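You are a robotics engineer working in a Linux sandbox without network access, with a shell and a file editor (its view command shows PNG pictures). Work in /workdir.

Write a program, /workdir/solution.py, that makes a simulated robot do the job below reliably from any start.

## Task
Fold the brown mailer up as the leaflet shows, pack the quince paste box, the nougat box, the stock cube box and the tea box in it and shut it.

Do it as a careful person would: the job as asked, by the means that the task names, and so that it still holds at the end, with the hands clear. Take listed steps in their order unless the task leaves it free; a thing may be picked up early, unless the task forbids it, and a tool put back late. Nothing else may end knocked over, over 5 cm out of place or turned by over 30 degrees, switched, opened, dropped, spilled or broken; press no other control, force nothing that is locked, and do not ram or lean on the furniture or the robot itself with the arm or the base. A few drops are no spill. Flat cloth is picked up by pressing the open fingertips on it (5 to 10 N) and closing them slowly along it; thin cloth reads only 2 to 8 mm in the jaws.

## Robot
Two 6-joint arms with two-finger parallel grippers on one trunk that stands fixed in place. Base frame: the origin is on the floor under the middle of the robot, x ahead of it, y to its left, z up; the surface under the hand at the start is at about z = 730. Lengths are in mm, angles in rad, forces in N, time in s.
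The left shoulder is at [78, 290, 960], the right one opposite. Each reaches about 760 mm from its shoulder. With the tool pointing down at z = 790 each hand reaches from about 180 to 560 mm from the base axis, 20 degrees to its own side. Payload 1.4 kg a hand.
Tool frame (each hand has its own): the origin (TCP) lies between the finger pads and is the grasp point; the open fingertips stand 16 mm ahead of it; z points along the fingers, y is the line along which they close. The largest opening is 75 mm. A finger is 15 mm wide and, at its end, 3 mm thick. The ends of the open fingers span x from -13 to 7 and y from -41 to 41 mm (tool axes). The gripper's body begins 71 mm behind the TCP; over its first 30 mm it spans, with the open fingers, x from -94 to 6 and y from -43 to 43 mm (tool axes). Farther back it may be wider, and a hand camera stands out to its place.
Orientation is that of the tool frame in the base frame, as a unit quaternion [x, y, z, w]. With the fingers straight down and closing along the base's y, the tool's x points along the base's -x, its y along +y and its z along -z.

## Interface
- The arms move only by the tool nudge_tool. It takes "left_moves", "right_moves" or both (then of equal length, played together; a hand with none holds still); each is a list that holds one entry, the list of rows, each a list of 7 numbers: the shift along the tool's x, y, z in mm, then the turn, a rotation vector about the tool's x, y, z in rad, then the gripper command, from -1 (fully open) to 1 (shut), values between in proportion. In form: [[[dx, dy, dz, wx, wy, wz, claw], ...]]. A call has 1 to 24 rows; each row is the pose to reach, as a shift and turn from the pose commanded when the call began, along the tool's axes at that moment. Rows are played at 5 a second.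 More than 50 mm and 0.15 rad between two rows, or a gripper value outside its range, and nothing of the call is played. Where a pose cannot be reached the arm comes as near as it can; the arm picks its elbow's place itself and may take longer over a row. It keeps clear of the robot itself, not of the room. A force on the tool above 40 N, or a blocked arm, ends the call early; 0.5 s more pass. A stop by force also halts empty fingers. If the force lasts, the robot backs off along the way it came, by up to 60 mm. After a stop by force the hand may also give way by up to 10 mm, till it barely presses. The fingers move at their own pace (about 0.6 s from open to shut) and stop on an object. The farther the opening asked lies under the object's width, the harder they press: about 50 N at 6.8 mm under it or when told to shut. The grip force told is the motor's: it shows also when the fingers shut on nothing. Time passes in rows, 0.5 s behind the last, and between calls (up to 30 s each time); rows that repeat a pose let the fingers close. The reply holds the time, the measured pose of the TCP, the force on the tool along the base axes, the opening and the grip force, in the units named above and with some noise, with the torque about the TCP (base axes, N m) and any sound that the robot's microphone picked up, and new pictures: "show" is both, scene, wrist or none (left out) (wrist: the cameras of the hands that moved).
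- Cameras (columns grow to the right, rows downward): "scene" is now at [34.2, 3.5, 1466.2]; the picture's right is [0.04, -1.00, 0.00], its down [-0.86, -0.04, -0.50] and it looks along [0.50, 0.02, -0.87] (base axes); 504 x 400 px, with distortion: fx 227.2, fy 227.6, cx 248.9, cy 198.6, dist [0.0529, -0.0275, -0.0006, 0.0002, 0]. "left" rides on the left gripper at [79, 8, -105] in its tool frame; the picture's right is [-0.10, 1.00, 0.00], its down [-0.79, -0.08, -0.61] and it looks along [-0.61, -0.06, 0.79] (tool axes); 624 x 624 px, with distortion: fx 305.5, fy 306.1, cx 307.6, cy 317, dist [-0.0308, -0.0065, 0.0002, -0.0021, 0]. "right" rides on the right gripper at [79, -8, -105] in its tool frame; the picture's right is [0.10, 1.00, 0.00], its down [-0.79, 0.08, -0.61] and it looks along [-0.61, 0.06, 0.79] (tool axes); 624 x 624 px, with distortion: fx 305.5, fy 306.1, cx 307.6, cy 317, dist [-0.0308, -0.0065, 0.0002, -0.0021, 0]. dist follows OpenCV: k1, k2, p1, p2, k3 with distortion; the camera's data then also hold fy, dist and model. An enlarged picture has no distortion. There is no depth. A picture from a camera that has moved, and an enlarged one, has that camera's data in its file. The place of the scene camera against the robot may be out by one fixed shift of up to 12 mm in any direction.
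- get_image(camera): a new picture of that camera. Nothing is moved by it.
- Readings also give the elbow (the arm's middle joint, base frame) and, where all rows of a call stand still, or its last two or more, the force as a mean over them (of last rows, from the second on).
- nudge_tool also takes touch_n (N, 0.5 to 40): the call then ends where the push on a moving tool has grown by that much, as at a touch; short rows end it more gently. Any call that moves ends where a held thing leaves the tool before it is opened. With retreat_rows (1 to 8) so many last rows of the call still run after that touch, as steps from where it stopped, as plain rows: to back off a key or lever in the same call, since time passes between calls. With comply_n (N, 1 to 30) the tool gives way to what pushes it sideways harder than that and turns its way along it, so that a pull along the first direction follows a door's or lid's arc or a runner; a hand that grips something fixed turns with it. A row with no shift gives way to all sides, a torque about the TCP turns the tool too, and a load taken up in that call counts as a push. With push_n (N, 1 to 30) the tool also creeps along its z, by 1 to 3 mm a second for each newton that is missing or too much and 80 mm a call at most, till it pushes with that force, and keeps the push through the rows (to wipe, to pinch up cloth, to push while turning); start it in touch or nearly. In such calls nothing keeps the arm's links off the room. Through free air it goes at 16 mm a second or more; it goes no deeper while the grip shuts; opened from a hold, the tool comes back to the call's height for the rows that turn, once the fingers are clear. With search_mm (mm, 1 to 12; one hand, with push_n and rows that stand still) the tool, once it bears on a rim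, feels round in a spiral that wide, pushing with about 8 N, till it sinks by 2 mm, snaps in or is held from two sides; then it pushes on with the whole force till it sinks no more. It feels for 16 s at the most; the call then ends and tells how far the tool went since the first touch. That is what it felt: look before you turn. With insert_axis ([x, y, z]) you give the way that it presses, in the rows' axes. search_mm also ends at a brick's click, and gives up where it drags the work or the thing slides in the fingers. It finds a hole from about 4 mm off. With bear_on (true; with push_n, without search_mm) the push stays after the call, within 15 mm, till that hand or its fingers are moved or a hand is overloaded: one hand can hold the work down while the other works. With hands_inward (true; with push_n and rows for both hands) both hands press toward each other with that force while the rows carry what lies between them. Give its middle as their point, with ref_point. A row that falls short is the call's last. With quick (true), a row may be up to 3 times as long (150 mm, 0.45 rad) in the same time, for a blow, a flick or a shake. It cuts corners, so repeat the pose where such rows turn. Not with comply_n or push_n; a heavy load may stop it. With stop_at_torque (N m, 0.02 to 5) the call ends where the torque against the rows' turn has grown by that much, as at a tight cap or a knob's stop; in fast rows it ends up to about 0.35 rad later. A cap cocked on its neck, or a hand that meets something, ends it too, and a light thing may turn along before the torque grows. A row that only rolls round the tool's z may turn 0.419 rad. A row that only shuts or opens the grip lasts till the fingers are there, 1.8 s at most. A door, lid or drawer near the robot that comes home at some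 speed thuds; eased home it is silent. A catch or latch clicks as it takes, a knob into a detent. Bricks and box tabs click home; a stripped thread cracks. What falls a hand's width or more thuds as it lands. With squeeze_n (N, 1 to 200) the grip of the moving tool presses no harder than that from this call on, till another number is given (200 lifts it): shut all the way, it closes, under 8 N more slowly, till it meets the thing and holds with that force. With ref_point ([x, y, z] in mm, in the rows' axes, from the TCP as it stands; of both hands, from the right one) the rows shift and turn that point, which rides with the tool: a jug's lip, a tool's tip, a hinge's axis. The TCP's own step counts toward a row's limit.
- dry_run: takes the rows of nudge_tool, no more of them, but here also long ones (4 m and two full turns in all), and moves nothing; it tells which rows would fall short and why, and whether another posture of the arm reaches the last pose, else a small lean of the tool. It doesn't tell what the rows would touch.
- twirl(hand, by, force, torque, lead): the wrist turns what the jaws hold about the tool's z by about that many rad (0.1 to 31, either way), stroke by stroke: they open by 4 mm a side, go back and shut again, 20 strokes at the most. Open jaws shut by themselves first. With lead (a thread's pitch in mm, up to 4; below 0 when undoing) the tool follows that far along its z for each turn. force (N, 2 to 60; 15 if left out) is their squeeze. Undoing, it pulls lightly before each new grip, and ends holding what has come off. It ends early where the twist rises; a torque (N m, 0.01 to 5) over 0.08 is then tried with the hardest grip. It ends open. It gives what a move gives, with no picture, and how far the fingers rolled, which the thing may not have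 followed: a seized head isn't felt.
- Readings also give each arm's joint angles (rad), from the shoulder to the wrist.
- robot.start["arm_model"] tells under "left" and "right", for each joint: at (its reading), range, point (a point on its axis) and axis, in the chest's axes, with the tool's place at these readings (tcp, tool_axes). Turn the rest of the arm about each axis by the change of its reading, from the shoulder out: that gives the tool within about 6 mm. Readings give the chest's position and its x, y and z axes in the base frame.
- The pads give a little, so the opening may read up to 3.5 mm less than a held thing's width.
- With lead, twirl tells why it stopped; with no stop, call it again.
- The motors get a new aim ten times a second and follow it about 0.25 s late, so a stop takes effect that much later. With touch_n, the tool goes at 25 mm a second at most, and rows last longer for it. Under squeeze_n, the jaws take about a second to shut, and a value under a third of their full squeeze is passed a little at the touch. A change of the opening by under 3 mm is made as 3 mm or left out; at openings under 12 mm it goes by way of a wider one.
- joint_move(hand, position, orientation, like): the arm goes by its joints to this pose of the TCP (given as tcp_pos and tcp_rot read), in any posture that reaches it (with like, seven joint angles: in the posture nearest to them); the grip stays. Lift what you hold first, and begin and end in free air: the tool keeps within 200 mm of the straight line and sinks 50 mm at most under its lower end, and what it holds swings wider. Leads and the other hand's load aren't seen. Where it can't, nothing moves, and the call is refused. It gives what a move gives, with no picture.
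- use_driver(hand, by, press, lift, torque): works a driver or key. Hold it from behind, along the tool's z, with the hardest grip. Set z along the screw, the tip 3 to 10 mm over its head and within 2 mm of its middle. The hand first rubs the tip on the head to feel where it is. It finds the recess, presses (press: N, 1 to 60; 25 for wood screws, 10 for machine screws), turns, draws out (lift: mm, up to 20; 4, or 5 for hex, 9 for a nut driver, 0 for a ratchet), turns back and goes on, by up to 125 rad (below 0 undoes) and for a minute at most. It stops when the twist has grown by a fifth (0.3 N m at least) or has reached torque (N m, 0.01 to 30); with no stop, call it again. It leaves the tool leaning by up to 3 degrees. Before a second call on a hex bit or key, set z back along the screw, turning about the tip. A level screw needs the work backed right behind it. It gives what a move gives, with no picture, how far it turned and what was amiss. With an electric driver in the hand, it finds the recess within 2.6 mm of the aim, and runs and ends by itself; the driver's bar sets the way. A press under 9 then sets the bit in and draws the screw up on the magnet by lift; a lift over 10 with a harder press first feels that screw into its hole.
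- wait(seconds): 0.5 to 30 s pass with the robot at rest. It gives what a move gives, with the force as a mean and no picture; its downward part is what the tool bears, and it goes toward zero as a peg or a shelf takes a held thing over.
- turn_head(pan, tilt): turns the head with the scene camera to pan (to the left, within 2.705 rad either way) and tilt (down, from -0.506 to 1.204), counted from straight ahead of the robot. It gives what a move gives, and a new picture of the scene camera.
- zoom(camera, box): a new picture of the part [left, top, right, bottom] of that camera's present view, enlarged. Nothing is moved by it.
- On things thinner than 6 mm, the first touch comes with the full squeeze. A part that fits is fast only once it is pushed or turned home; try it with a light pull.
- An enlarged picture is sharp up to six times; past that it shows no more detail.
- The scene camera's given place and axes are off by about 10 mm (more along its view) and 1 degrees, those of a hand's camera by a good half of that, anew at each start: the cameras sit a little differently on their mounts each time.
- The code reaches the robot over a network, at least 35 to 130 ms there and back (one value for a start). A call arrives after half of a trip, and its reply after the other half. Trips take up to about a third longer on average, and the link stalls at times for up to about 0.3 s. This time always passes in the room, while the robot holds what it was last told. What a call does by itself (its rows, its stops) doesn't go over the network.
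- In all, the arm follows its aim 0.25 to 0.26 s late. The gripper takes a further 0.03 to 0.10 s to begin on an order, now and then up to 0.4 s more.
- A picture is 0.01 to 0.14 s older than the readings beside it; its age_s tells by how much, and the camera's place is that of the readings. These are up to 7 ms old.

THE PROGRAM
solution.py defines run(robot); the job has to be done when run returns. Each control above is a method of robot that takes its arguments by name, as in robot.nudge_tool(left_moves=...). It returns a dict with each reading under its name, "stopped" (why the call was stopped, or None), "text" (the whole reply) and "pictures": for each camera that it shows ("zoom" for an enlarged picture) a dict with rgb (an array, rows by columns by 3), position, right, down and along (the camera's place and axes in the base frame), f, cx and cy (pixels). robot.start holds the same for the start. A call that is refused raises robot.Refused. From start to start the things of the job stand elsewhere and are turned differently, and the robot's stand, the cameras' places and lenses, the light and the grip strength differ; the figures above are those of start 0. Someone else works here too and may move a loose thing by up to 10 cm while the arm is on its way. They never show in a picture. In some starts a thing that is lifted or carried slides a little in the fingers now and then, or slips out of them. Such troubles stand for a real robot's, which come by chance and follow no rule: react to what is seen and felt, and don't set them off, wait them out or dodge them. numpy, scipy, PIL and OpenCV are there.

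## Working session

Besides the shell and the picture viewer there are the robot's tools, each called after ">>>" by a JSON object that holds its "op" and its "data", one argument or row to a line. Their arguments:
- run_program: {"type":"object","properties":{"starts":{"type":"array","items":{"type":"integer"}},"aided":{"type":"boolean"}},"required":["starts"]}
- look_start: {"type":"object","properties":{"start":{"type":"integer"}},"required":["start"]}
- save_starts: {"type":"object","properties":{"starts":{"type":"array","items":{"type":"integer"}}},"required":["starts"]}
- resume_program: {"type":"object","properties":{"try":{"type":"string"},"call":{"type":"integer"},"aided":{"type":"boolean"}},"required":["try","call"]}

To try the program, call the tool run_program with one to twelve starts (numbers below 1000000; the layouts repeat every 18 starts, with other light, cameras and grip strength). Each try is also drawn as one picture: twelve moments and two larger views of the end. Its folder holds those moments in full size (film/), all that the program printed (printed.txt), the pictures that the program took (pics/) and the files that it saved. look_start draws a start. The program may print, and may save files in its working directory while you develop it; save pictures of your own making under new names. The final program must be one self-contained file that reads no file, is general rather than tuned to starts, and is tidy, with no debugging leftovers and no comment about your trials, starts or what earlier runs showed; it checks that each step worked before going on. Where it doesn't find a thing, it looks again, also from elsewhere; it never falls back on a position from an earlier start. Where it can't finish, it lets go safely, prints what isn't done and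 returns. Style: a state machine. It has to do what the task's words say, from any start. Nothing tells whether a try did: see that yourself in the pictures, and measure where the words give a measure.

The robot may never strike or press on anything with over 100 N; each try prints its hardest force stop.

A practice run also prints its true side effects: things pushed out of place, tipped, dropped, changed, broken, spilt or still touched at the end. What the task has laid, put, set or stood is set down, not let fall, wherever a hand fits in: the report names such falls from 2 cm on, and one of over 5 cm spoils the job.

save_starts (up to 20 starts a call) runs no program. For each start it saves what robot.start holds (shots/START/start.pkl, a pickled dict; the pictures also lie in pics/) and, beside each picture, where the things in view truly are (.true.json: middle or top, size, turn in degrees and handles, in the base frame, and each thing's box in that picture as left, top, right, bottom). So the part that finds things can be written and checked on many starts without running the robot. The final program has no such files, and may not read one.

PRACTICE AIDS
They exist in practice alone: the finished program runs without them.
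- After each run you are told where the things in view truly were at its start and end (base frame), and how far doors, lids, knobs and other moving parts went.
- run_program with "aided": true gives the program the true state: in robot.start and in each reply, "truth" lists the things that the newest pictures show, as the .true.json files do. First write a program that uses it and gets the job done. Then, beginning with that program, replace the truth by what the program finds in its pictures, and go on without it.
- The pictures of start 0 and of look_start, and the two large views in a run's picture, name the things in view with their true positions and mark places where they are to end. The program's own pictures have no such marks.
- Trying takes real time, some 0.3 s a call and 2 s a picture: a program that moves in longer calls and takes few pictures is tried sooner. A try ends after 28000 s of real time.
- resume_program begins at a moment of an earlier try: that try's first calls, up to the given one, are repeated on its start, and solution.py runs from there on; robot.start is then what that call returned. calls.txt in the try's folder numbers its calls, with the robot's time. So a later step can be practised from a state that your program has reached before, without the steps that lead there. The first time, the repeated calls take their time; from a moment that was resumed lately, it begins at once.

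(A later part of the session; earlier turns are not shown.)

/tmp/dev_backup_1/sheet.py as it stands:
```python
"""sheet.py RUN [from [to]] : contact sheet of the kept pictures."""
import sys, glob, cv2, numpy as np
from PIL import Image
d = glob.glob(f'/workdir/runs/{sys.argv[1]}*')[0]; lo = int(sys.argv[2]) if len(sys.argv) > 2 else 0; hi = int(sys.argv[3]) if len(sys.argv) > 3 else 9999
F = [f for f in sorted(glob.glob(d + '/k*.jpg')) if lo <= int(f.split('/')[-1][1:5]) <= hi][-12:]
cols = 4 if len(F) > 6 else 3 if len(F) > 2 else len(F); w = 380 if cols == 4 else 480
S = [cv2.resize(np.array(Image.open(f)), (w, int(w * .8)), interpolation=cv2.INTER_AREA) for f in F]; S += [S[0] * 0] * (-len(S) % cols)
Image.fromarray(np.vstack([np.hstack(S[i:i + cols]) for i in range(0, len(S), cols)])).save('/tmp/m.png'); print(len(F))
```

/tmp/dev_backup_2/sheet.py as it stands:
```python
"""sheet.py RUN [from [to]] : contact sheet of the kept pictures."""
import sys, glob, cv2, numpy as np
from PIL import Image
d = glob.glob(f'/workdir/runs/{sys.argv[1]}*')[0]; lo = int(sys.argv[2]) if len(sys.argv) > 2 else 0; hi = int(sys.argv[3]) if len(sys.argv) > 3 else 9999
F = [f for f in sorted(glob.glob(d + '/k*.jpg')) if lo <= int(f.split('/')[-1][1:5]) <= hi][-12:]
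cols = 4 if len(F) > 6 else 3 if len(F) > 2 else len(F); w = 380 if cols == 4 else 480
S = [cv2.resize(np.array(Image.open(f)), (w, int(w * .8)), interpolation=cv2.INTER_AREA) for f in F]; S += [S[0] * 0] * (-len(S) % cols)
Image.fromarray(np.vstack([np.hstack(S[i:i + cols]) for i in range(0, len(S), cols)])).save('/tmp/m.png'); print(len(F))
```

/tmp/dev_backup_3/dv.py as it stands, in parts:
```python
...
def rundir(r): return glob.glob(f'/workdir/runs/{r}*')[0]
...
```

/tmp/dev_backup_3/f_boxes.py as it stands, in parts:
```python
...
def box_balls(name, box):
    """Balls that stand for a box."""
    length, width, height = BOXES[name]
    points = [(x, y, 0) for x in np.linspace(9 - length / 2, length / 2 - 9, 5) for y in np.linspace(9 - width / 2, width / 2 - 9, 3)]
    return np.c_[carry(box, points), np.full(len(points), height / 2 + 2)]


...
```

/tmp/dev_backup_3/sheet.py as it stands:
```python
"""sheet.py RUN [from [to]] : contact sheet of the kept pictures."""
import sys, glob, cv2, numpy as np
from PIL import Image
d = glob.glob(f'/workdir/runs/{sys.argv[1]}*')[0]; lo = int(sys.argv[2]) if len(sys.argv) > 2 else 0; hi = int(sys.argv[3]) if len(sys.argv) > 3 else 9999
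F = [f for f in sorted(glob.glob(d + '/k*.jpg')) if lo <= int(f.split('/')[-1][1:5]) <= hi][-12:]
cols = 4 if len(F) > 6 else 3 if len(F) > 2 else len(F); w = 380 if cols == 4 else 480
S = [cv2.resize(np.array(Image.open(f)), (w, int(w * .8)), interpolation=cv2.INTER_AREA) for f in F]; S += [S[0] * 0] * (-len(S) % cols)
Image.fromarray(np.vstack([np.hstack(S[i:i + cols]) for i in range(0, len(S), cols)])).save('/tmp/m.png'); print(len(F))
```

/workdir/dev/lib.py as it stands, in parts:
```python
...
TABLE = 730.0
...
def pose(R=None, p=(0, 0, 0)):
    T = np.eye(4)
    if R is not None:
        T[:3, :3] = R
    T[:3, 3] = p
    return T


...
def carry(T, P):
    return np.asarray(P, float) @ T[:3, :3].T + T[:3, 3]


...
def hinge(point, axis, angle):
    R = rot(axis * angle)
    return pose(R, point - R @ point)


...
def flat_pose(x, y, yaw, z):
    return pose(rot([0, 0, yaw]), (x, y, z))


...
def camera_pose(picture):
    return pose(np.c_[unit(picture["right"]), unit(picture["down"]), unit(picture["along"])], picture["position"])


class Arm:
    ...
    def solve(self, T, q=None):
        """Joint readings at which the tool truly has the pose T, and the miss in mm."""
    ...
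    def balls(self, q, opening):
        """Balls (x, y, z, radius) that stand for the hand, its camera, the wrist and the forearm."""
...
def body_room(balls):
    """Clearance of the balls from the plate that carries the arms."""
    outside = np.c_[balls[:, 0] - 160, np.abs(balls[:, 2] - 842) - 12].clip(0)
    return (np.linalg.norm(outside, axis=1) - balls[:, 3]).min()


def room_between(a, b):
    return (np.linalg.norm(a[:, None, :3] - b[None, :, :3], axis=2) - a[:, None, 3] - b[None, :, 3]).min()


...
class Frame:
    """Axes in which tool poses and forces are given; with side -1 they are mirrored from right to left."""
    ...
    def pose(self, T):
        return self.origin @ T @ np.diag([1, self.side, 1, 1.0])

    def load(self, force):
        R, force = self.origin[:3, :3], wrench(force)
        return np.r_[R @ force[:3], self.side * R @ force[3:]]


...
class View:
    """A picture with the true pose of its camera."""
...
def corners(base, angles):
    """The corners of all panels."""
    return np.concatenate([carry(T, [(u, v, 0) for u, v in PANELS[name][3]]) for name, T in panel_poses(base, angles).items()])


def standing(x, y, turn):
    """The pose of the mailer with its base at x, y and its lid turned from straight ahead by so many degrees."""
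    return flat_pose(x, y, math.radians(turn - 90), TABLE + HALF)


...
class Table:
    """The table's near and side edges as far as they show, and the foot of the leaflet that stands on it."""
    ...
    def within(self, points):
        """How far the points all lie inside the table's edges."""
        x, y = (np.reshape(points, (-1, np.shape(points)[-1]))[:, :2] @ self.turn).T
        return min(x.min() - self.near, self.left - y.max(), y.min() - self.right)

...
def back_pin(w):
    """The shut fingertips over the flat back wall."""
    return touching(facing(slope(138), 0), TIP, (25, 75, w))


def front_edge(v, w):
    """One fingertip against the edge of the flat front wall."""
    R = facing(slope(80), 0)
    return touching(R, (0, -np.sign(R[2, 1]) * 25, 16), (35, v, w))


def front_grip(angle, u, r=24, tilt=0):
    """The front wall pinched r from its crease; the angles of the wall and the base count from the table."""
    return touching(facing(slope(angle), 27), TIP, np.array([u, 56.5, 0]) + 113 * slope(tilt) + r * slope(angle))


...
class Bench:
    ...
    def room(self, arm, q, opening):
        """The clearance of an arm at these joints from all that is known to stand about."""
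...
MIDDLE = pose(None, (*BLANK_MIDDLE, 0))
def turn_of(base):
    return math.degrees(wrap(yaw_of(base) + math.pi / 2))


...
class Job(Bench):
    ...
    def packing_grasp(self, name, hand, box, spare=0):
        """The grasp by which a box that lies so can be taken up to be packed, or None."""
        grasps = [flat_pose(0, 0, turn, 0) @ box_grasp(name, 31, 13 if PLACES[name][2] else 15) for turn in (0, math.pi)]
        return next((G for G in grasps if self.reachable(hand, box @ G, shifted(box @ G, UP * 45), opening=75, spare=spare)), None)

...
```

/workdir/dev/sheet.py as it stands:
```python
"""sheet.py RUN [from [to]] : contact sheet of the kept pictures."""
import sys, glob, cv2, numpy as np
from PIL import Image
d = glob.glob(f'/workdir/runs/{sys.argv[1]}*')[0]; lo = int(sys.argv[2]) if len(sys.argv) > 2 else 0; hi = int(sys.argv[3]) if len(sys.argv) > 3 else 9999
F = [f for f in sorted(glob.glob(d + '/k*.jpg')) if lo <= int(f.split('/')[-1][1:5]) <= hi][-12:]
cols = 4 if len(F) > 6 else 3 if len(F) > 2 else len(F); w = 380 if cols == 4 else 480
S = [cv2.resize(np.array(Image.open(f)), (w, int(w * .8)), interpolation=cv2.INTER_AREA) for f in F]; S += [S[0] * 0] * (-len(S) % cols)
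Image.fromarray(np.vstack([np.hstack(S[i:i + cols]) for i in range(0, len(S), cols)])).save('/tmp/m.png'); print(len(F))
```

```bash
cd /workdir/dev; awk '/== place/,/== lift call 188/' ../runs/135_start35/log.txt | cut -c1-220 | grep -v "park" | head -60; python3 sheet.py 135_start35 105 170
```

```text
== place call 109 t=170 cpu=12
[110]   locate [327.2  71. ] turn 9.9 d=0.0 share=0.90  | true [317.0, 74.0, 731.0] -79.0 0 
[111]   place r:16 w=14.0/0 lag=[-1  2  0] F=[0 2 0]
[112]   locate [327.2  71. ] turn 9.9 d=0.1 share=0.88  | true [317.0, 74.0, 731.0] -79.0 0 
[116]   place r:73 w=14.0/0 lag=[ 1  2 -1] F=[ 1  0 -2]
[118]   locate [ 353.6 -154. ] turn 103.8 d=25.4 share=0.98  | true [347.0, -150.0, 732.0] 15.0 0 
== place call 118 t=197 cpu=13
[119]   locate [ 353.7 -154. ] turn 103.8 d=0.0 share=0.99  | true [347.0, -150.0, 732.0] 15.0 0 
[120]   place r:16 w=14.4/0 lag=[0 0 3] F=[-5 -1  1]
[121]   locate [ 353.4 -154.1] turn 103.8 d=0.3 share=0.98  | true [347.0, -150.0, 732.0] 15.0 0 
[123]   place r:34 w=14.4/0 lag=[ 0  1 -3] F=[ 0  0 -2]
[125]   locate [ 358.1 -156.4] turn 103.5 d=11.5 share=0.99  | true [351.0, -153.0, 732.0] 14.0 0 
== place call 125 t=214 cpu=14
[126]   locate [ 358.1 -156.4] turn 103.5 d=0.0 share=0.99  | true [351.0, -153.0, 732.0] 14.0 0 
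== lift call 126 t=214 cpu=14
[127]   approach l:18 w=0.0/42 lag=[ 1 -1  3] F=[-1  1  2]
[128]   locate [ 358.1 -156.4] turn 103.4 d=0.1 share=0.98  | true [351.0, -153.0, 732.0] 14.0 0 
[129]   lift l:12 w=0.0/42 lag=[ 0  1 -4] F=[ 1  3 14]
[130]   approach l:0 w=0.0/42 lag=[ 0  1 -4] F=[ 1  3 15] r:8 w=50.0/0 lag=[-4 -2 -1] F=[-2  0  1]
[131]   locate [ 358.2 -156.4] turn 103.4 d=0.2 share=0.99  | true [351.0, -153.0, 731.0] 14.0 0 
[134]   lift l:0 w=0.0/41 lag=[ 0  1 -4] F=[ 0  3 14] r:61 w=50.0/0 lag=[ 0 -1 -1] F=[-2  0 -1]
[135]   locate [ 358.3 -156.4] turn 103.5 d=0.3 share=0.79 base=9 | true [351.0, -152.0, 741.0] 14.0 10 back=10 Louter=2
!! lift Trouble('the base has not risen') lift:1675
[136] FAIL [351.0, -152.0, 741.0] 14.0 10 back=10 Louter=2
== recover call 136 t=238 cpu=14
[140]   free l:9 w=0.0/41 lag=[-2  1 -1] F=[ 1 -3 -2]
[142]   free r:10 w=75.2/0 lag=[-1  0 -1] F=[-1  0 -1]
      agree 0.914 [ 358.9 -155.9] base=10 back=-1 front=0
      agree 0.914 [ 358.9 -155.9] base=10 back=-1 front=0
      agree 0.914 [ 358.9 -155.9] base=10 back=-1 front=0
      agree 0.914 [ 358.9 -155.9] base=10 back=-1 front=0
      agree 0.899 [ 358.4 -156.1] base=40 back=-1 front=0
      agree 0.899 [ 358.4 -156.1] base=40 back=-1 front=0
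      agree 0.818 [ 358.4 -156.1] base=72 back=-1 front=0
      agree 0.818 [ 358.4 -156.1] base=72 back=-1 front=0
      agree 0.828 [ 358.3 -156.1] base=45 back=-1 front=62
      agree 0.828 [ 358.3 -156.1] base=45 back=-1 front=62
      agree 0.823 [ 366.2 -167. ] base=7 back=36 front=62
      agree 0.810 [ 356.8 -170.5] base=4 back=40 front=62
      agree 0.679 [ 361.4 -169.7] base=-17 back=62 front=62
      agree 0.679 [ 361.4 -169.8] base=-17 back=62 front=62
[145]   locate [ 358.6 -156.2] turn 103.5 d=0.4 share=0.85 base=10 back=-1 | true [351.0, -152.0, 742.0] 14.0 10 
== clear call 145 t=252 cpu=15
[147]   fit_box quince paste box (array([412.2, 434.7, 739.5]), 1.1) | true [397.0, 440.0, 739.0] -178.0 0
[149]   fit_box tea box (array([ 350.8, -437. ,  739.5]), -0.0) | true [349.0, -434.0, 739.0] -179.0 0
[151]   fit_box nougat box (array([ 481.3, -433. ,  739. ]), -179.3) | true [479.0, -428.0, 739.0] 1.0 0
[153]   fit_box stock cube box (array([533.6, 434.5, 739. ]), 0.3) | true [518.0, 441.0, 739.0] 1.0 0
== place call 153 t=252 cpu=16
[157]   locate [ 358.4 -156.4] turn 103.7 d=0.4 share=0.22  | true [351.0, -152.0, 742.0] 14.0 10 
== lift call 157 t=252 cpu=16
[158]   approach l:18 w=0.0/42 lag=[ 1  4 -4] F=[ 1 -1  2]
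!! lift Trouble('the mailer is not seen as it should be') lift:1657,approach:1319,undisturbed:1236,locate:1216
[163] FAIL [351.0, -152.0, 742.0] 14.0 10 back=10
== recover call 163 t=260 cpu=16
[167]   free l:9 w=0.0/42 lag=[0 0 1] F=[ 2 -2 -2]
      agree 0.914 [ 358.9 -156. ] base=10 back=-1 front=0
      agree 0.914 [ 358.9 -156. ] base=10 back=-1 front=0
      agree 0.914 [ 358.9 -156. ] base=10 back=-1 front=0
      agree 0.914 [ 358.9 -156. ] base=10 back=-1 front=0
      agree 0.899 [ 358.4 -156.1] base=40 back=-1 front=0
12
```

View /tmp/m.png

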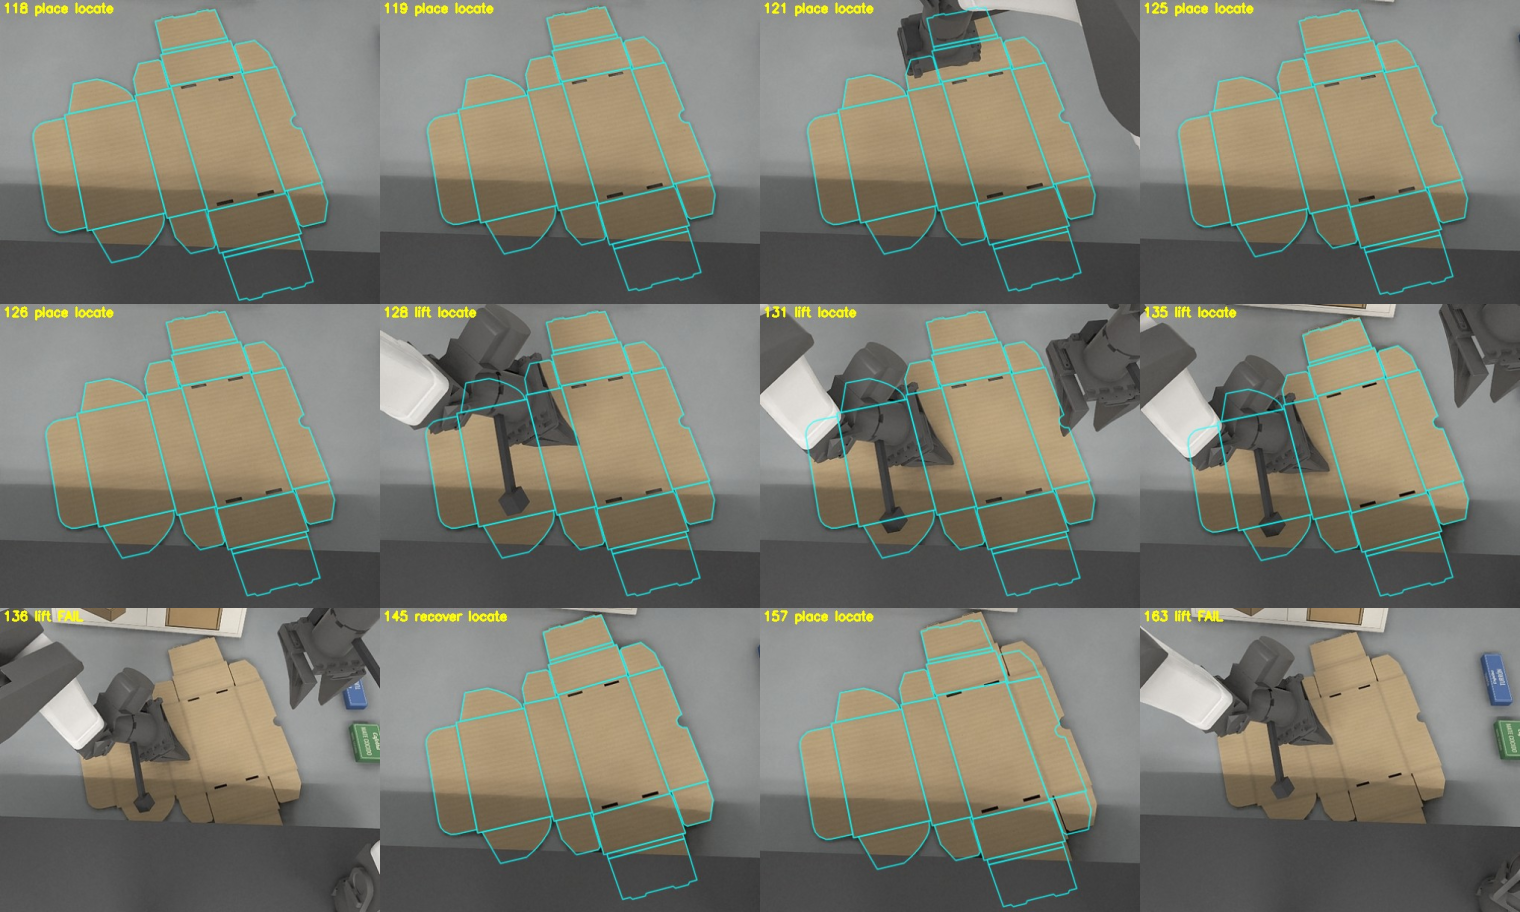

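```bash
cd /workdir/dev; cat g_table.py e_room.py; ls ../shots | head -30; sed -n 127,136p ../runs/135_start35/calls.txt | cut -c1-200; ls ../shots/17/pics; python3 - <<'EOF'
import json,glob
j=json.load(open(glob.glob('/workdir/shots/17/pics/*scene.true.json')[0]))
print([t['name'] for t in (j if isinstance(j,list) else j['things'])] if True else j)
EOF
```

```text
# ---------------------------------------------------------------- the table

HIDDEN = 215.0                                      # the robot's own plate hides the table up to here


class Table:
    """The table's near and side edges as far as they show, and the foot of the leaflet that stands on it."""

    def __init__(self, view):
        x, y = np.arange(100, 900, 4.0), np.arange(-800, 800, 4.0)
        light = cv2.GaussianBlur(np.log(view.grey + 10), (0, 0), 0.5)
        coloured = np.max([view.likeness(name) for name in BOXES], 0)
        best = (-1,)
        for yaw in np.radians(np.arange(-15, 15.1, 0.5)):
            plan = view.from_above(light, x, y, TABLE, yaw)
            outward, sideways = np.gradient(plan)
            across = (outward < -0.022)[:, np.abs(y) < 480].mean(1)         # the floor is brighter than the table
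            along = (np.abs(sideways) > 0.022)[(x > 420) & (x < 800)].mean(0)
            score = across[x < 380].max() + along[y > 440].max() + along[y < -440].max()
            best = max(best, (score, yaw, across, along, plan), key=lambda found: found[0])
        _, yaw, across, along, plan = best
        self.turn = rot([0, 0, yaw])[:2, :2]
        self.near = x[(x < 380) & (across > 0.45)].max(initial=HIDDEN)
        self.left = y[(y > 440) & (along > 0.45)].min(initial=y[-1])
        self.right = y[(y < -440) & (along > 0.45)].max(initial=y[0])
        level = np.median(plan[(x > 400) & (x < 620)][:, np.abs(y) < 480][:, ::2])
        card, other = (view.from_above(mask, x, y, TABLE, yaw) for mask in (view.likeness("card"), coloured))
        things = cv2.dilate((other > 0.5).astype("u1"), np.ones((9, 9))) | (card > 0.6)
        bright = (plan > level + 0.22) & (things == 0) & (x > 450)[:, None] & (y < self.left - 40) & (y > self.right + 40)
        bright = cv2.morphologyEx(bright.astype("u1"), cv2.MORPH_OPEN, np.ones((1, 7))) > 0
        self.foot = np.c_[x[bright.argmax(0)], y][bright.any(0)] @ self.turn.T

    def within(self, points):
        """How far the points all lie inside the table's edges."""
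        x, y = (np.reshape(points, (-1, np.shape(points)[-1]))[:, :2] @ self.turn).T
        return min(x.min() - self.near, self.left - y.max(), y.min() - self.right)

    def before_leaflet(self, points, radius=0.0):
        """How far the points, or balls about them, all keep in front of the leaflet, which leans back."""
        points = np.reshape(points, (-1, np.shape(points)[-1]))
        lean = 0.3 * (points[:, 2] - TABLE).clip(0, 250)
        to = self.foot - (points[:, :2] - lean[:, None] * (1, 0))[:, None]
        behind = np.where(np.abs(to[..., 1]) < 4, to[..., 0], np.abs(to[..., 1]))
        return (np.where(to[..., 0] > 0, np.linalg.norm(to, axis=2), behind).min(1, initial=500) - radius).min()


def agreement(view, base, angles):
    """How well the mailer in this shape covers the card in the picture, from 0 to 1."""
    mask, card = draw_mailer(view, view.camera, panel_poses(base, angles))[::2, ::2], view.likeness("card")
    return 2 * (mask * card).sum() / (mask.sum() + card.sum() + 1)


def best_fit(view, starts, loose):
    """Of the fits from these poses and shapes of the mailer, the one that agrees best with the picture."""
    fits = [fit_mailer(view, base, angles, loose) for base, angles in starts]
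    return max(fits, key=lambda fit: agreement(view, *fit[:2]) + 0.2 * fit[2])


def room_to_panels(balls, poses):
    """The clearance of the balls from the mailer."""
    room = np.inf
    for name, T in poses.items():
        P, a = carry(inv(T), balls[:, :3]), np.array(PANELS[name][3], float)
        edge, to = np.roll(a, -1, 0) - a, P[:, None, :2] - a
        along = np.clip((to * edge).sum(2) / (edge * edge).sum(1), 0, 1)
        beside = np.linalg.norm(to - along[..., None] * edge, axis=2).min(1)
        turn = edge[:, 0] * to[..., 1] - edge[:, 1] * to[..., 0]
        crossing = ((to[..., 1] >= 0) != (to[..., 1] >= edge[:, 1])) & (turn * edge[:, 1] > 0)
        beside[crossing.sum(1) % 2 == 1] = 0
        room = min(room, (np.hypot(beside, P[:, 2]) - balls[:, 3]).min() - HALF)
    return room


def corners(base, angles):
    """The corners of all panels."""
    return np.concatenate([carry(T, [(u, v, 0) for u, v in PANELS[name][3]]) for name, T in panel_poses(base, angles).items()])


def standing(x, y, turn):
    """The pose of the mailer with its base at x, y and its lid turned from straight ahead by so many degrees."""
    return flat_pose(x, y, math.radians(turn - 90), TABLE + HALF)

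0
1
10
11
12
13
14
15
16
17
2
3
4
5
6
7
8
9
127 218.2 s nudge_tool
128 218.3 s zoom
129 221.4 s nudge_tool
130 223.7 s nudge_tool
131 223.8 s zoom
132 229.3 s nudge_tool
133 234.7 s nudge_tool
134 237.9 s nudge_tool
135 238.0 s zoom
136 238.2 s zoom
000_left.json
000_left.png
000_left.true.json
000_right.json
000_right.png
000_right.true.json
000_scene.json
000_scene.png
000_scene.true.json
['brown mailer', 'quince paste box', 'brown mailer inside', 'nougat box', 'stock cube box', 'tea box', 'brown mailer left outer wall', 'brown mailer left wall top', 'brown mailer left front ear', 'brown mailer left inner wall', 'brown mailer left back ear', 'brown mailer front wall', 'brown mailer back wall', 'brown mailer left lid wing', 'brown mailer lid', 'brown mailer right outer wall']
```

```bash
cd /workdir/dev; cat > t.py <<'EOF'
from dv import *
for s in range(18):
    st = pickle.load(open(f'/workdir/shots/{s}/start.pkl', 'rb'))
    p = st['pictures']['scene']
    v = View(p, camera_pose(p))
    try:
        t = Table(v); f = t.foot
        a, b = f[f[:, 1].argmin()], f[f[:, 1].argmax()]
        tr = json.load(open(f'/workdir/shots/{s}/pics/000_scene.true.json')); tr = tr if isinstance(tr, list) else tr['things']
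        m = tr[0]
        print(s, 'near', t.near, 'L/R', t.left, t.right, 'foot x', f[:, 0].min().round(), np.median(f[:, 0]).round(), 'ends', a.round(), b.round(), 'mailer', m['centre'], m['yaw'] + 90)
    except Exception as e: print(s, repr(e))
EOF
python3 t.py
```

```text
0 near 215.0 L/R 444.0 -540.0 foot x 556.0 744.0 ends [ 718. -706.] [780. 205.] mailer [421.0, 82.0, 731.0] -24.0
1 near 215.0 L/R 544.0 -464.0 foot x 557.0 680.0 ends [ 766. -230.] [674. 698.] mailer [349.0, -27.0, 731.0] 35.0
2 near 292.0 L/R 796.0 -600.0 foot x 716.0 800.0 ends [ 789. -577.] [839. 730.] mailer [437.0, -49.0, 731.0] 43.0
3 near 215.0 L/R 444.0 -484.0 foot x 656.0 656.0 ends [ 872. -204.] [884. 316.] mailer [303.0, 139.0, 731.0] -30.0
4 near 252.0 L/R 608.0 -588.0 foot x 720.0 748.0 ends [ 752. -544.] [720. 564.] mailer [420.0, -18.0, 731.0] 225.0
5 near 276.0 L/R 644.0 -800.0 foot x 442.0 694.0 ends [ 505. -747.] [701. 612.] mailer [449.0, 87.0, 731.0] -14.0
6 near 215.0 L/R 512.0 -444.0 foot x 315.0 668.0 ends [ 675. -233.] [592. 573.] mailer [396.0, -54.0, 731.0] 30.0
7 near 215.0 L/R 560.0 -584.0 foot x 320.0 727.0 ends [ 743. -675.] [972. 274.] mailer [301.0, 64.0, 731.0] 9.0
8 near 215.0 L/R 456.0 -444.0 foot x 620.0 687.0 ends [ 768. -208.] [620. 593.] mailer [343.0, 15.0, 731.0] 250.0
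9 near 215.0 L/R 616.0 -596.0 foot x 694.0 710.0 ends [ 878. -339.] [810. 558.] mailer [422.0, -60.0, 731.0] 201.0
10 near 276.0 L/R 796.0 -444.0 foot x 435.0 670.0 ends [ 863. -242.] [600. 768.] mailer [442.0, 18.0, 731.0] -8.0
11 near 232.0 L/R 444.0 -800.0 foot x 439.0 646.0 ends [ 439. -764.] [900. 232.] mailer [392.0, 9.0, 731.0] 10.0
12 near 276.0 L/R 688.0 -504.0 foot x 749.0 759.0 ends [ 892. -149.] [872. 319.] mailer [519.0, 24.0, 732.0] 139.0
13 near 215.0 L/R 796.0 -564.0 foot x 445.0 583.0 ends [ 895. -324.] [445. 756.] mailer [465.0, -16.0, 731.0] -22.0
14 near 215.0 L/R 492.0 -444.0 foot x 321.0 751.0 ends [ 752. -163.] [772. 580.] mailer [448.0, 68.0, 731.0] 0.0
15 near 280.0 L/R 672.0 -492.0 foot x 764.0 772.0 ends [ 896. -160.] [896. 300.] mailer [407.0, 88.0, 731.0] -25.0
16 near 276.0 L/R 796.0 -584.0 foot x 531.0 679.0 ends [ 733. -534.] [673. 758.] mailer [432.0, -38.0, 731.0] -29.0
17 near 215.0 L/R 444.0 -444.0 foot x 580.0 592.0 ends [ 583. -206.] [702. 226.] mailer [317.0, 74.0, 731.0] 11.0
```

View /workdir/runs/135_start35/film.png

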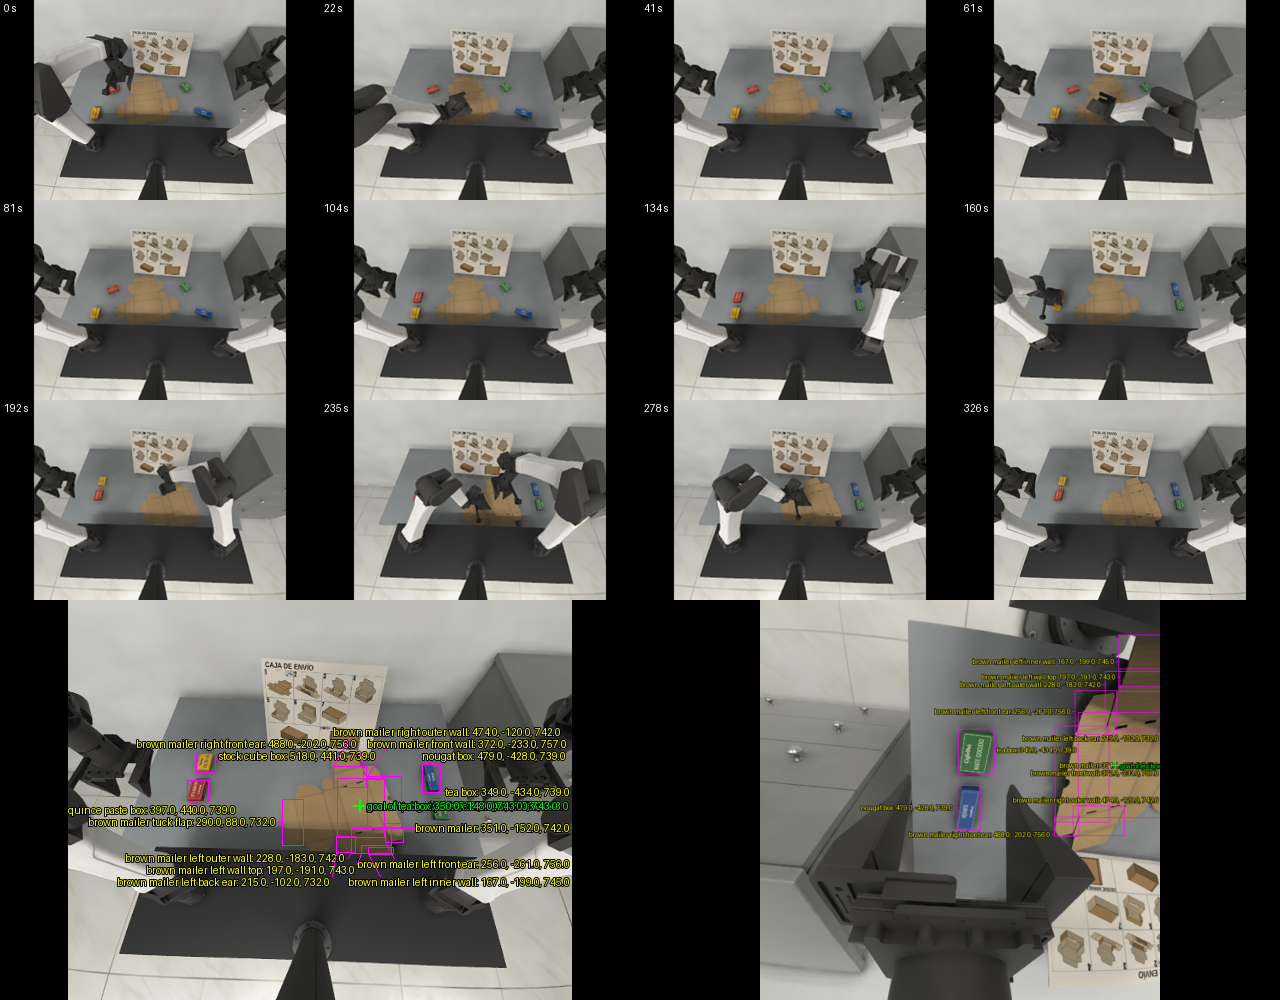

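```bash
cd /workdir/dev; cat > t.py <<'EOF'
from dv import *
seen = {}
for d in sorted(glob.glob('/workdir/runs/*_start*'), key=lambda d: int(d.split('/')[-1].split('_')[0])):
    fs = sorted(glob.glob(d + '/ck*_clear.pkl'))
    if not fs: continue
    s = int(d.split('start')[1]); st = pickle.load(open(fs[0], 'rb')); t = st['job']['table']
    if t and 'foot' in t: seen[s % 18] = (d.split('/')[-1], t, st['job'])
for k, (d, t, j) in sorted(seen.items()):
    f = t['foot']; near = f[f[:, 0] < f[:, 0].min() + 35]
    print(k, d, 'near', t['near'], 'L/R', t['left'], t['right'], 'foot x', f[:, 0].min().round(), 'y', near[:, 1].min().round(), near[:, 1].max().round(), 'site', j['site'][:2, 3], 'mailer', j['base'][:2, 3], round(turn_of(j['base'])))
EOF
python3 t.py; grep -n "PANELS\b" -A28 e_blank.py | sed -n 1,60p
```

```text
0 097_start0 near 268.0 L/R 632.0 -552.0 foot x 760.0 y -217.0 215.0 site [410. 155.] mailer [415.75  76.65] -24
1 100_start1 near 215.0 L/R 612.0 -576.0 foot x 634.0 y -253.0 51.0 site [ 385. -155.] mailer [351.62 -27.53] 35
2 100_start2 near 272.0 L/R 608.0 -580.0 foot x 727.0 y -277.0 27.0 site [ 410. -155.] mailer [435.03 -44.47] 42
3 108_start39 near 215.0 L/R 652.0 -480.0 foot x 641.0 y -180.0 252.0 site [390. 155.] mailer [304.41 141.23] -30
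4 108_start40 near 276.0 L/R 592.0 -592.0 foot x 748.0 y -248.0 124.0 site [410. 155.] mailer [425.47 -16.31] -135
5 135_start41 near 272.0 L/R 636.0 -548.0 foot x 686.0 y -282.0 -86.0 site [400. 166.] mailer [445.   84.9] -14
6 108_start42 near 215.0 L/R 552.0 -632.0 foot x 648.0 y -444.0 -12.0 site [ 395. -155.] mailer [399.13 -50.64] 31
7 103_start7 near 215.0 L/R 592.0 -596.0 foot x 631.0 y -334.0 86.0 site [ 390. -155.] mailer [294.02  61.63] 10
8 108_start44 near 215.0 L/R 548.0 -632.0 foot x 598.0 y -359.0 -151.0 site [410. 155.] mailer [340.11  15.91] -111
9 135_start27 near 215.0 L/R 612.0 -568.0 foot x 652.0 y -292.0 132.0 site [400. 166.] mailer [417.7  -58.51] -159
10 108_start46 near 272.0 L/R 544.0 -640.0 foot x 740.0 y -412.0 16.0 site [410. 155.] mailer [436.95  18.61] -8
11 094_start11 near 220.0 L/R 640.0 -544.0 foot x 668.0 y -244.0 180.0 site [ 410. -155.] mailer [382.21   8.17] 9
12 103_start12 near 276.0 L/R 644.0 -504.0 foot x 742.0 y -139.0 285.0 site [ 410. -155.] mailer [519.81  22.29] 140
13 135_start31 near 320.0 L/R 592.0 -592.0 foot x 826.0 y -333.0 99.0 site [400. 166.] mailer [462.46 -11.27] -21
14 108_start50 near 268.0 L/R 588.0 -596.0 foot x 701.0 y -343.0 -103.0 site [ 410. -155.] mailer [441.6   69.85] 1
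15 135_start33 near 280.0 L/R 652.0 -496.0 foot x 770.0 y -137.0 291.0 site [400. 166.] mailer [413.58  90.51] -25
16 135_start34 near 280.0 L/R 600.0 -584.0 foot x 765.0 y -307.0 117.0 site [400. 166.] mailer [436.2  -34.56] -30
17 135_start35 near 215.0 L/R 660.0 -528.0 foot x 605.0 y -222.0 202.0 site [ 370. -166.] mailer [327.27  71.08] 10
41:PANELS = make_panels()
42-
43-
44-def panel_poses(base, angles):
45-    """For each panel, the transform from the flat blank to the room; angles in degrees."""
46-    poses, base = {}, shifted(base, -113 * sind(min(angles.get("base", 0), 0)) * UP)      # tipped forward, it rests on its front
47:    for name, (parent, point, axis, _) in PANELS.items():
48-        poses[name] = poses.get(parent, base)
49-        if angles.get(name):
50-            poses[name] = poses[name] @ hinge(np.r_[point, 0.0], np.r_[axis, 0.0], math.radians(angles[name]))
51-    return poses
52-
53-
54-def make_edges():
55-    """Points along the edges of both faces of all panels: the panel's number, the point and the edge's direction."""
56-    found = []
57:    for k, (_, _, _, outline) in enumerate(PANELS.values()):
58-        for a, b in zip(np.array(outline, float), np.roll(outline, -1, 0)):
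59-            length = np.linalg.norm(b - a)
60-            t, count = (b - a) / length, int(length / 4) * (length >= 5)
61-            found += [(k, *a + t * (1.5 + (i + 0.5) / count * (length - 3)), w, *t, 0) for i in range(count) for w in (HALF, -HALF)]
62-    found = np.array(found)
63-    return found[:, 0].astype(int), found[:, 1:4], found[:, 4:]
64-
65-
66-EDGE_PANEL, EDGE_POINT, EDGE_WAY = make_edges()
67-BLANK_MIDDLE = np.array([0.0, 60.0])
68-
69-
70-def edge_points(poses, chosen=slice(None), along=0.0):
71-    T = np.array(list(poses.values()))[EDGE_PANEL[chosen]]
72-    return np.einsum("nij,nj->ni", T[:, :3, :3], EDGE_POINT[chosen] + along * EDGE_WAY[chosen]) + T[:, :3, 3]
73-
74-
75-def draw_mailer(view, camera, poses):
76-    """Where the mailer would show in the picture: a mask of twice the picture's size."""
77-    mask = np.zeros((2 * view.height, 2 * view.width), "u1")
78-    for name, T in poses.items():
79:        outline = np.array(PANELS[name][3], float)
80-        faces = [view.project(carry(T, np.c_[outline, np.full(len(outline), w)]), camera) for w in (HALF, -HALF)]
81-        a, b = [((2 * face + 0.5).clip(-4000, 4000) * 8).round().astype("i4") for face in faces]
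82-        for shape in [a, b, *np.stack([a, b, np.roll(b, 1, 0), np.roll(a, 1, 0)], 1)]:
83-            cv2.fillPoly(mask, [shape], 1, shift=3)
84-    return mask
85-
86-
87-def covered(mask, xy):
88-    x, y = np.moveaxis((2 * xy + 0.5).round().astype(int), -1, 0)
89-    return mask[y.clip(0, len(mask) - 1), x.clip(0, mask.shape[1] - 1)] > 0
90-
91-
92-def expected_rim(view, camera, poses):
93-    """The edge points that should stand out against the room: their numbers, pixels and outward directions."""
94-    P = edge_points(poses)
95-    at = view.project(P, camera)
96-    t = view.project(edge_points(poses, along=1.0), camera) - at
97-    n = np.c_[t[:, 1], -t[:, 0]] / (np.linalg.norm(t, axis=1)[:, None] + 1e-9)
98-    mask = draw_mailer(view, camera, poses)
99-    n[covered(mask, at + 4 * n)] *= -1
100-    good = ~np.any([covered(mask, at + d * n) for d in (1.2, 3, 6, 9)], 0) & covered(mask, at - 3 * n)
```

```bash
cd /workdir/dev; cat > t.py <<'EOF'
from dv import *
job = load('135_start31', 84)
job = load('135_start31', 83)
job.boxes['stock cube box'] = flat_pose(500, 438, 0, 739)
name = 'nougat box'
for k, b in job.boxes.items(): print(k, b[:3, 3])
print(job.table.near, job.table.left, job.table.right)
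for y in (435, 420, 465, 495, 525):
    row = []
    for x in range(320, 600, 15):
        box = flat_pose(x, -y, 0, TABLE + 9); balls = box_balls(name, box)
        swept = np.linspace(*[carry(T, MIDDLE[:3, 3]) for T in (job.base, job.site)], 8)
        c = (np.abs(balls[:, 1]).min() > 395, room_between(balls, np.c_[swept, np.full(8, 240)]) > 10, all(room_between(balls, box_balls(o, T)) > 30 for o, T in job.boxes.items() if o != name), job.table.within(balls) > 25, job.packing_grasp(name, 'right', box, 10) is not None)
        row.append(''.join('.' if v else 'YSOTG'[i] for i, v in enumerate(c)))
    print(y, ' '.join(row))
print(box_balls(name, np.eye(4)))
# site reach
for run in ('135_start35', '135_start41'):
    f = sorted(glob.glob(rundir(run) + '/ck*_lift.pkl'))[0]; job = load(run, int(f.split('/')[-1][2:6]))
    arm, pin = job.rig.arms[job.first], job.rig.arms[job.second]
    for x0, y0, t0 in ((400, 166, 105), (385, 166, 105), (385, 166, 97), (380, 166, 90), (380, 185, 90), (380, 150, 90), (370, 166, 82)):
        worst = {}
        for dx, dy, dt in itertools.product((-8, 8), (-12, 12), (-3, 3)):
            F = Frame(standing(x0 + dx, (y0 + dy) * job.side, (-t0 + dt) * job.side), job.side)
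            def chk(name, a, T, q=None):
                q, miss = a.solve(F.pose(T), q); m = np.minimum(q - a.low, a.high - q).min() - miss / 200
                w = worst.setdefault(name, [9, 9, 999]); w[:] = min(w[0], m), min(w[1], q[2]), min(w[2], body_room(a.balls(q, 30))); return q
            chk('pin', pin, back_pin(2.6)); chk('pin70', pin, back_pin(70)); chk('edge', arm, front_edge(-123, 50)); chk('edge0', arm, front_edge(-119, 0))
            chk('pre', arm, front_grip(23, 0, 75, 23)); q = chk('g20', arm, front_grip(20, 0, 24, 20))
            for t in (50, 92, 115, 128, 138): q = chk(f'g{t}' if t == 138 else 'mid', arm, front_grip(t, 0, 24, t), q)
            chk('f120', arm, front_grip(120, 0))
        base = standing(x0, y0 * job.side, -t0 * job.side); room = []
        for t in range(60, 139, 6):
            B = base @ hinge(np.array([0, 56.5, 0.]), np.array([-1., 0, 0]), math.radians(t)); P = corners(B, {'back': t}); room.append(body_room(np.c_[P, np.zeros(len(P))]))
        print(run[4:], x0, y0, t0, ' '.join(f'{k}:{v[0]:.2f}/{v[1]:.2f}/{v[2]:.0f}' for k, v in worst.items()), 'plate', np.round(min(room)))
EOF
python3 t.py; cat f_boxes.py | head -30
```

```text
nougat box [ 417.82 -350.84  739.  ]
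quince paste box [381.07 441.09 739.5 ]
tea box [ 462.74 -436.27  739.5 ]
stock cube box [500. 438. 739.]
320.0 592.0 -592.0
435 ...TG ...TG ..OT. ..OT. ..OT. ..O.. ..O.. ..O.. ..O.. ..O.. ..O.. ..O.. ..O.. ..O.. ..O.. ..O.. ..O.. ..O.. .....
420 ...TG ...TG ..OT. ..OT. ..OT. ..O.. ..O.. ..O.. ..O.. ..O.. ..O.. ..O.. ..O.. ..O.. ..O.. ..O.. ..O.. ..O.. .....
465 ...TG ...TG ..OT. ..OT. ..OT. ..OT. ..O.. ..O.. ..O.. ..O.. ..O.. ..O.. ..O.. ..O.. ..O.. ..O.. ..O.. ..O.. .....
495 ...TG ...TG ..OT. ..OT. ..OT. ..OT. ..O.. ..O.. ..O.. ..O.. ..O.. ..O.. ..O.. ..O.. ..O.. ..O.. ..O.. ..O.. .....
525 ...TG ...TG ...T. ...T. ...T. ...T. ..... ..... ..... ..... ..... ..... ..... ..... ..... ..... ..... ..... .....
[[-46.  -9.   0.  11.]
 [-46.   0.   0.  11.]
 [-46.   9.   0.  11.]
 [-23.  -9.   0.  11.]
 [-23.   0.   0.  11.]
 [-23.   9.   0.  11.]
 [  0.  -9.   0.  11.]
 [  0.   0.   0.  11.]
 [  0.   9.   0.  11.]
 [ 23.  -9.   0.  11.]
 [ 23.   0.   0.  11.]
 [ 23.   9.   0.  11.]
 [ 46.  -9.   0.  11.]
 [ 46.   0.   0.  11.]
 [ 46.   9.   0.  11.]]
start35 400 166 105 pin:0.73/1.88/66 pin70:0.73/1.89/68 edge:0.61/1.61/139 edge0:0.76/1.66/130 pre:0.20/1.22/132 g20:0.25/1.43/127 mid:0.38/1.21/60 g138:0.08/0.85/39 f120:0.78/2.10/97 plate 5.0
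start35 385 166 105 pin:0.71/1.94/51 pin70:0.71/1.95/54 edge:0.64/1.70/125 edge0:0.80/1.74/114 pre:0.22/1.32/117 g20:0.25/1.51/112 mid:0.37/1.26/49 g138:0.08/0.91/27 f120:0.73/2.15/82 plate 0.0
start35 385 166 97 pin:0.87/1.80/71 pin70:0.87/1.81/73 edge:0.71/1.80/106 edge0:0.87/1.84/95 pre:0.30/1.63/89 g20:0.25/1.81/91 mid:0.15/0.96/64 g138:-0.62/0.19/47 f120:0.79/2.08/78 plate 0.0
start35 380 166 90 pin:0.88/1.68/85 pin70:0.88/1.68/86 edge:0.77/1.91/88 edge0:0.94/1.96/75 pre:0.30/1.90/61 g20:0.25/2.08/70 mid:-0.18/0.60/73 g138:-0.74/0.05/67 f120:0.83/2.03/71 plate 3.0
start35 380 185 90 pin:0.89/1.61/85 pin70:0.89/1.62/86 edge:0.76/1.90/88 edge0:0.93/1.95/75 pre:0.30/1.81/61 g20:0.25/1.99/70 mid:0.04/0.86/73 g138:-0.56/0.06/64 f120:0.78/2.09/71 plate 3.0
start35 380 150 90 pin:0.86/1.72/85 pin70:0.86/1.73/86 edge:0.78/1.92/88 edge0:0.95/1.96/75 pre:0.30/1.98/61 g20:0.26/2.15/70 mid:-0.44/0.29/73 g138:-0.60/0.05/85 f120:0.88/1.97/70 plate 3.0
start35 370 166 82 pin:0.81/1.52/99 pin70:0.81/1.52/100 edge:0.85/2.06/66 edge0:0.81/2.10/50 pre:0.30/2.20/27 g20:0.27/2.36/37 mid:-0.68/0.21/55 g138:-0.62/0.05/111 f120:0.88/1.98/60 plate 0.0
start41 400 166 105 pin:0.79/1.88/66 pin70:0.79/1.89/68 edge:0.70/1.67/139 edge0:0.86/1.72/130 pre:0.31/1.30/132 g20:0.28/1.51/127 mid:0.42/1.23/59 g138:0.12/0.86/39 f120:0.75/2.13/97 plate 5.0
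start41 385 166 105 pin:0.77/1.94/51 pin70:0.77/1.95/54 edge:0.74/1.75/125 edge0:0.90/1.80/115 pre:0.33/1.39/117 g20:0.28/1.58/112 mid:0.41/1.27/49 g138:0.12/0.92/27 f120:0.70/2.18/82 plate 0.0
start41 385 166 97 pin:0.92/1.81/71 pin70:0.92/1.81/73 edge:0.80/1.85/106 edge0:0.97/1.90/95 pre:0.33/1.69/89 g20:0.28/1.87/91 mid:0.20/0.98/64 g138:-0.48/0.14/47 f120:0.76/2.11/78 plate 0.0
start41 380 166 90 pin:0.83/1.68/85 pin70:0.83/1.68/86 edge:0.86/1.96/88 edge0:0.90/2.01/75 pre:0.33/1.95/61 g20:0.28/2.13/70 mid:-0.07/0.66/73 g138:-0.72/0.04/68 f120:0.81/2.05/71 plate 3.0
start41 380 185 90 pin:0.85/1.62/85 pin70:0.85/1.62/86 edge:0.85/1.95/88 edge0:0.90/2.00/75 pre:0.33/1.85/61 g20:0.29/2.03/70 mid:0.10/0.89/73 g138:-0.59/0.19/64 f120:0.75/2.11/71 plate 3.0
start41 380 150 90 pin:0.82/1.73/85 pin70:0.82/1.73/86 edge:0.87/1.96/88 edge0:0.90/2.01/75 pre:0.33/2.02/61 g20:0.29/2.20/70 mid:-0.34/0.09/73 g138:-0.54/0.04/83 f120:0.84/2.00/71 plate 3.0
start41 370 166 82 pin:0.76/1.53/99 pin70:0.76/1.53/100 edge:0.81/2.10/66 edge0:0.77/2.14/50 pre:0.33/2.23/27 g20:0.30/2.40/38 mid:-0.51/0.14/55 g138:-0.60/0.04/99 f120:0.83/2.00/60 plate 0.0


# ---------------------------------------------------------------- the small boxes

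BOXES = {"quince paste box": (80, 52, 19), "tea box": (72, 54, 19), "nougat box": (110, 36, 18), "stock cube box": (74, 50, 18)}


def spot_box(view, name):
    """Roughly where a box of that colour lies, or None."""
    x, y = np.arange(100, 900, 4.0), np.arange(-700, 700, 4.0)
    share = cv2.blur(view.from_above(view.likeness(name), x, y, TABLE + 12), (9, 9))
    _, best, _, (j, i) = cv2.minMaxLoc(share)
    return np.array([x[i], y[j], TABLE]) if best > 0.3 else None


def fit_box(view, name, near):
    """The pose of the middle of the box that lies flat on the level of this point, close to it, or None."""
    length, width, height = BOXES[name]
    x, y, top = near[0] + np.arange(-110, 110.0), near[1] + np.arange(-110, 110.0), near[2] + height
    mask = (view.from_above(view.likeness(name), x, y, top) > 0.5).astype("u1")
    mask = cv2.morphologyEx(cv2.morphologyEx(mask, cv2.MORPH_OPEN, np.ones((3, 3))), cv2.MORPH_CLOSE, np.ones((11, 11)))
    outlines = cv2.findContours(mask, cv2.RETR_EXTERNAL, cv2.CHAIN_APPROX_SIMPLE)[0]
    if not outlines:
        return None
    hull = np.concatenate([c for c in outlines if cv2.contourArea(c) > 0.2 * max(map(cv2.contourArea, outlines))] or outlines)
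    hull = cv2.convexHull(hull)[:, 0, ::-1] + np.array([x[0], y[0]])
    eye, ways = view.camera[:3, 3], np.array([(cosd(a), sind(a)) for a in range(0, 360, 6)]).T
    shrink = (eye[2] - top) / (eye[2] - near[2])                 # the box's foot shows this much nearer to the camera
    rim = np.array([(1, 1), (1, -1), (-1, -1), (-1, 1)]) * (length / 2 - 2, width / 2 - 2)
```

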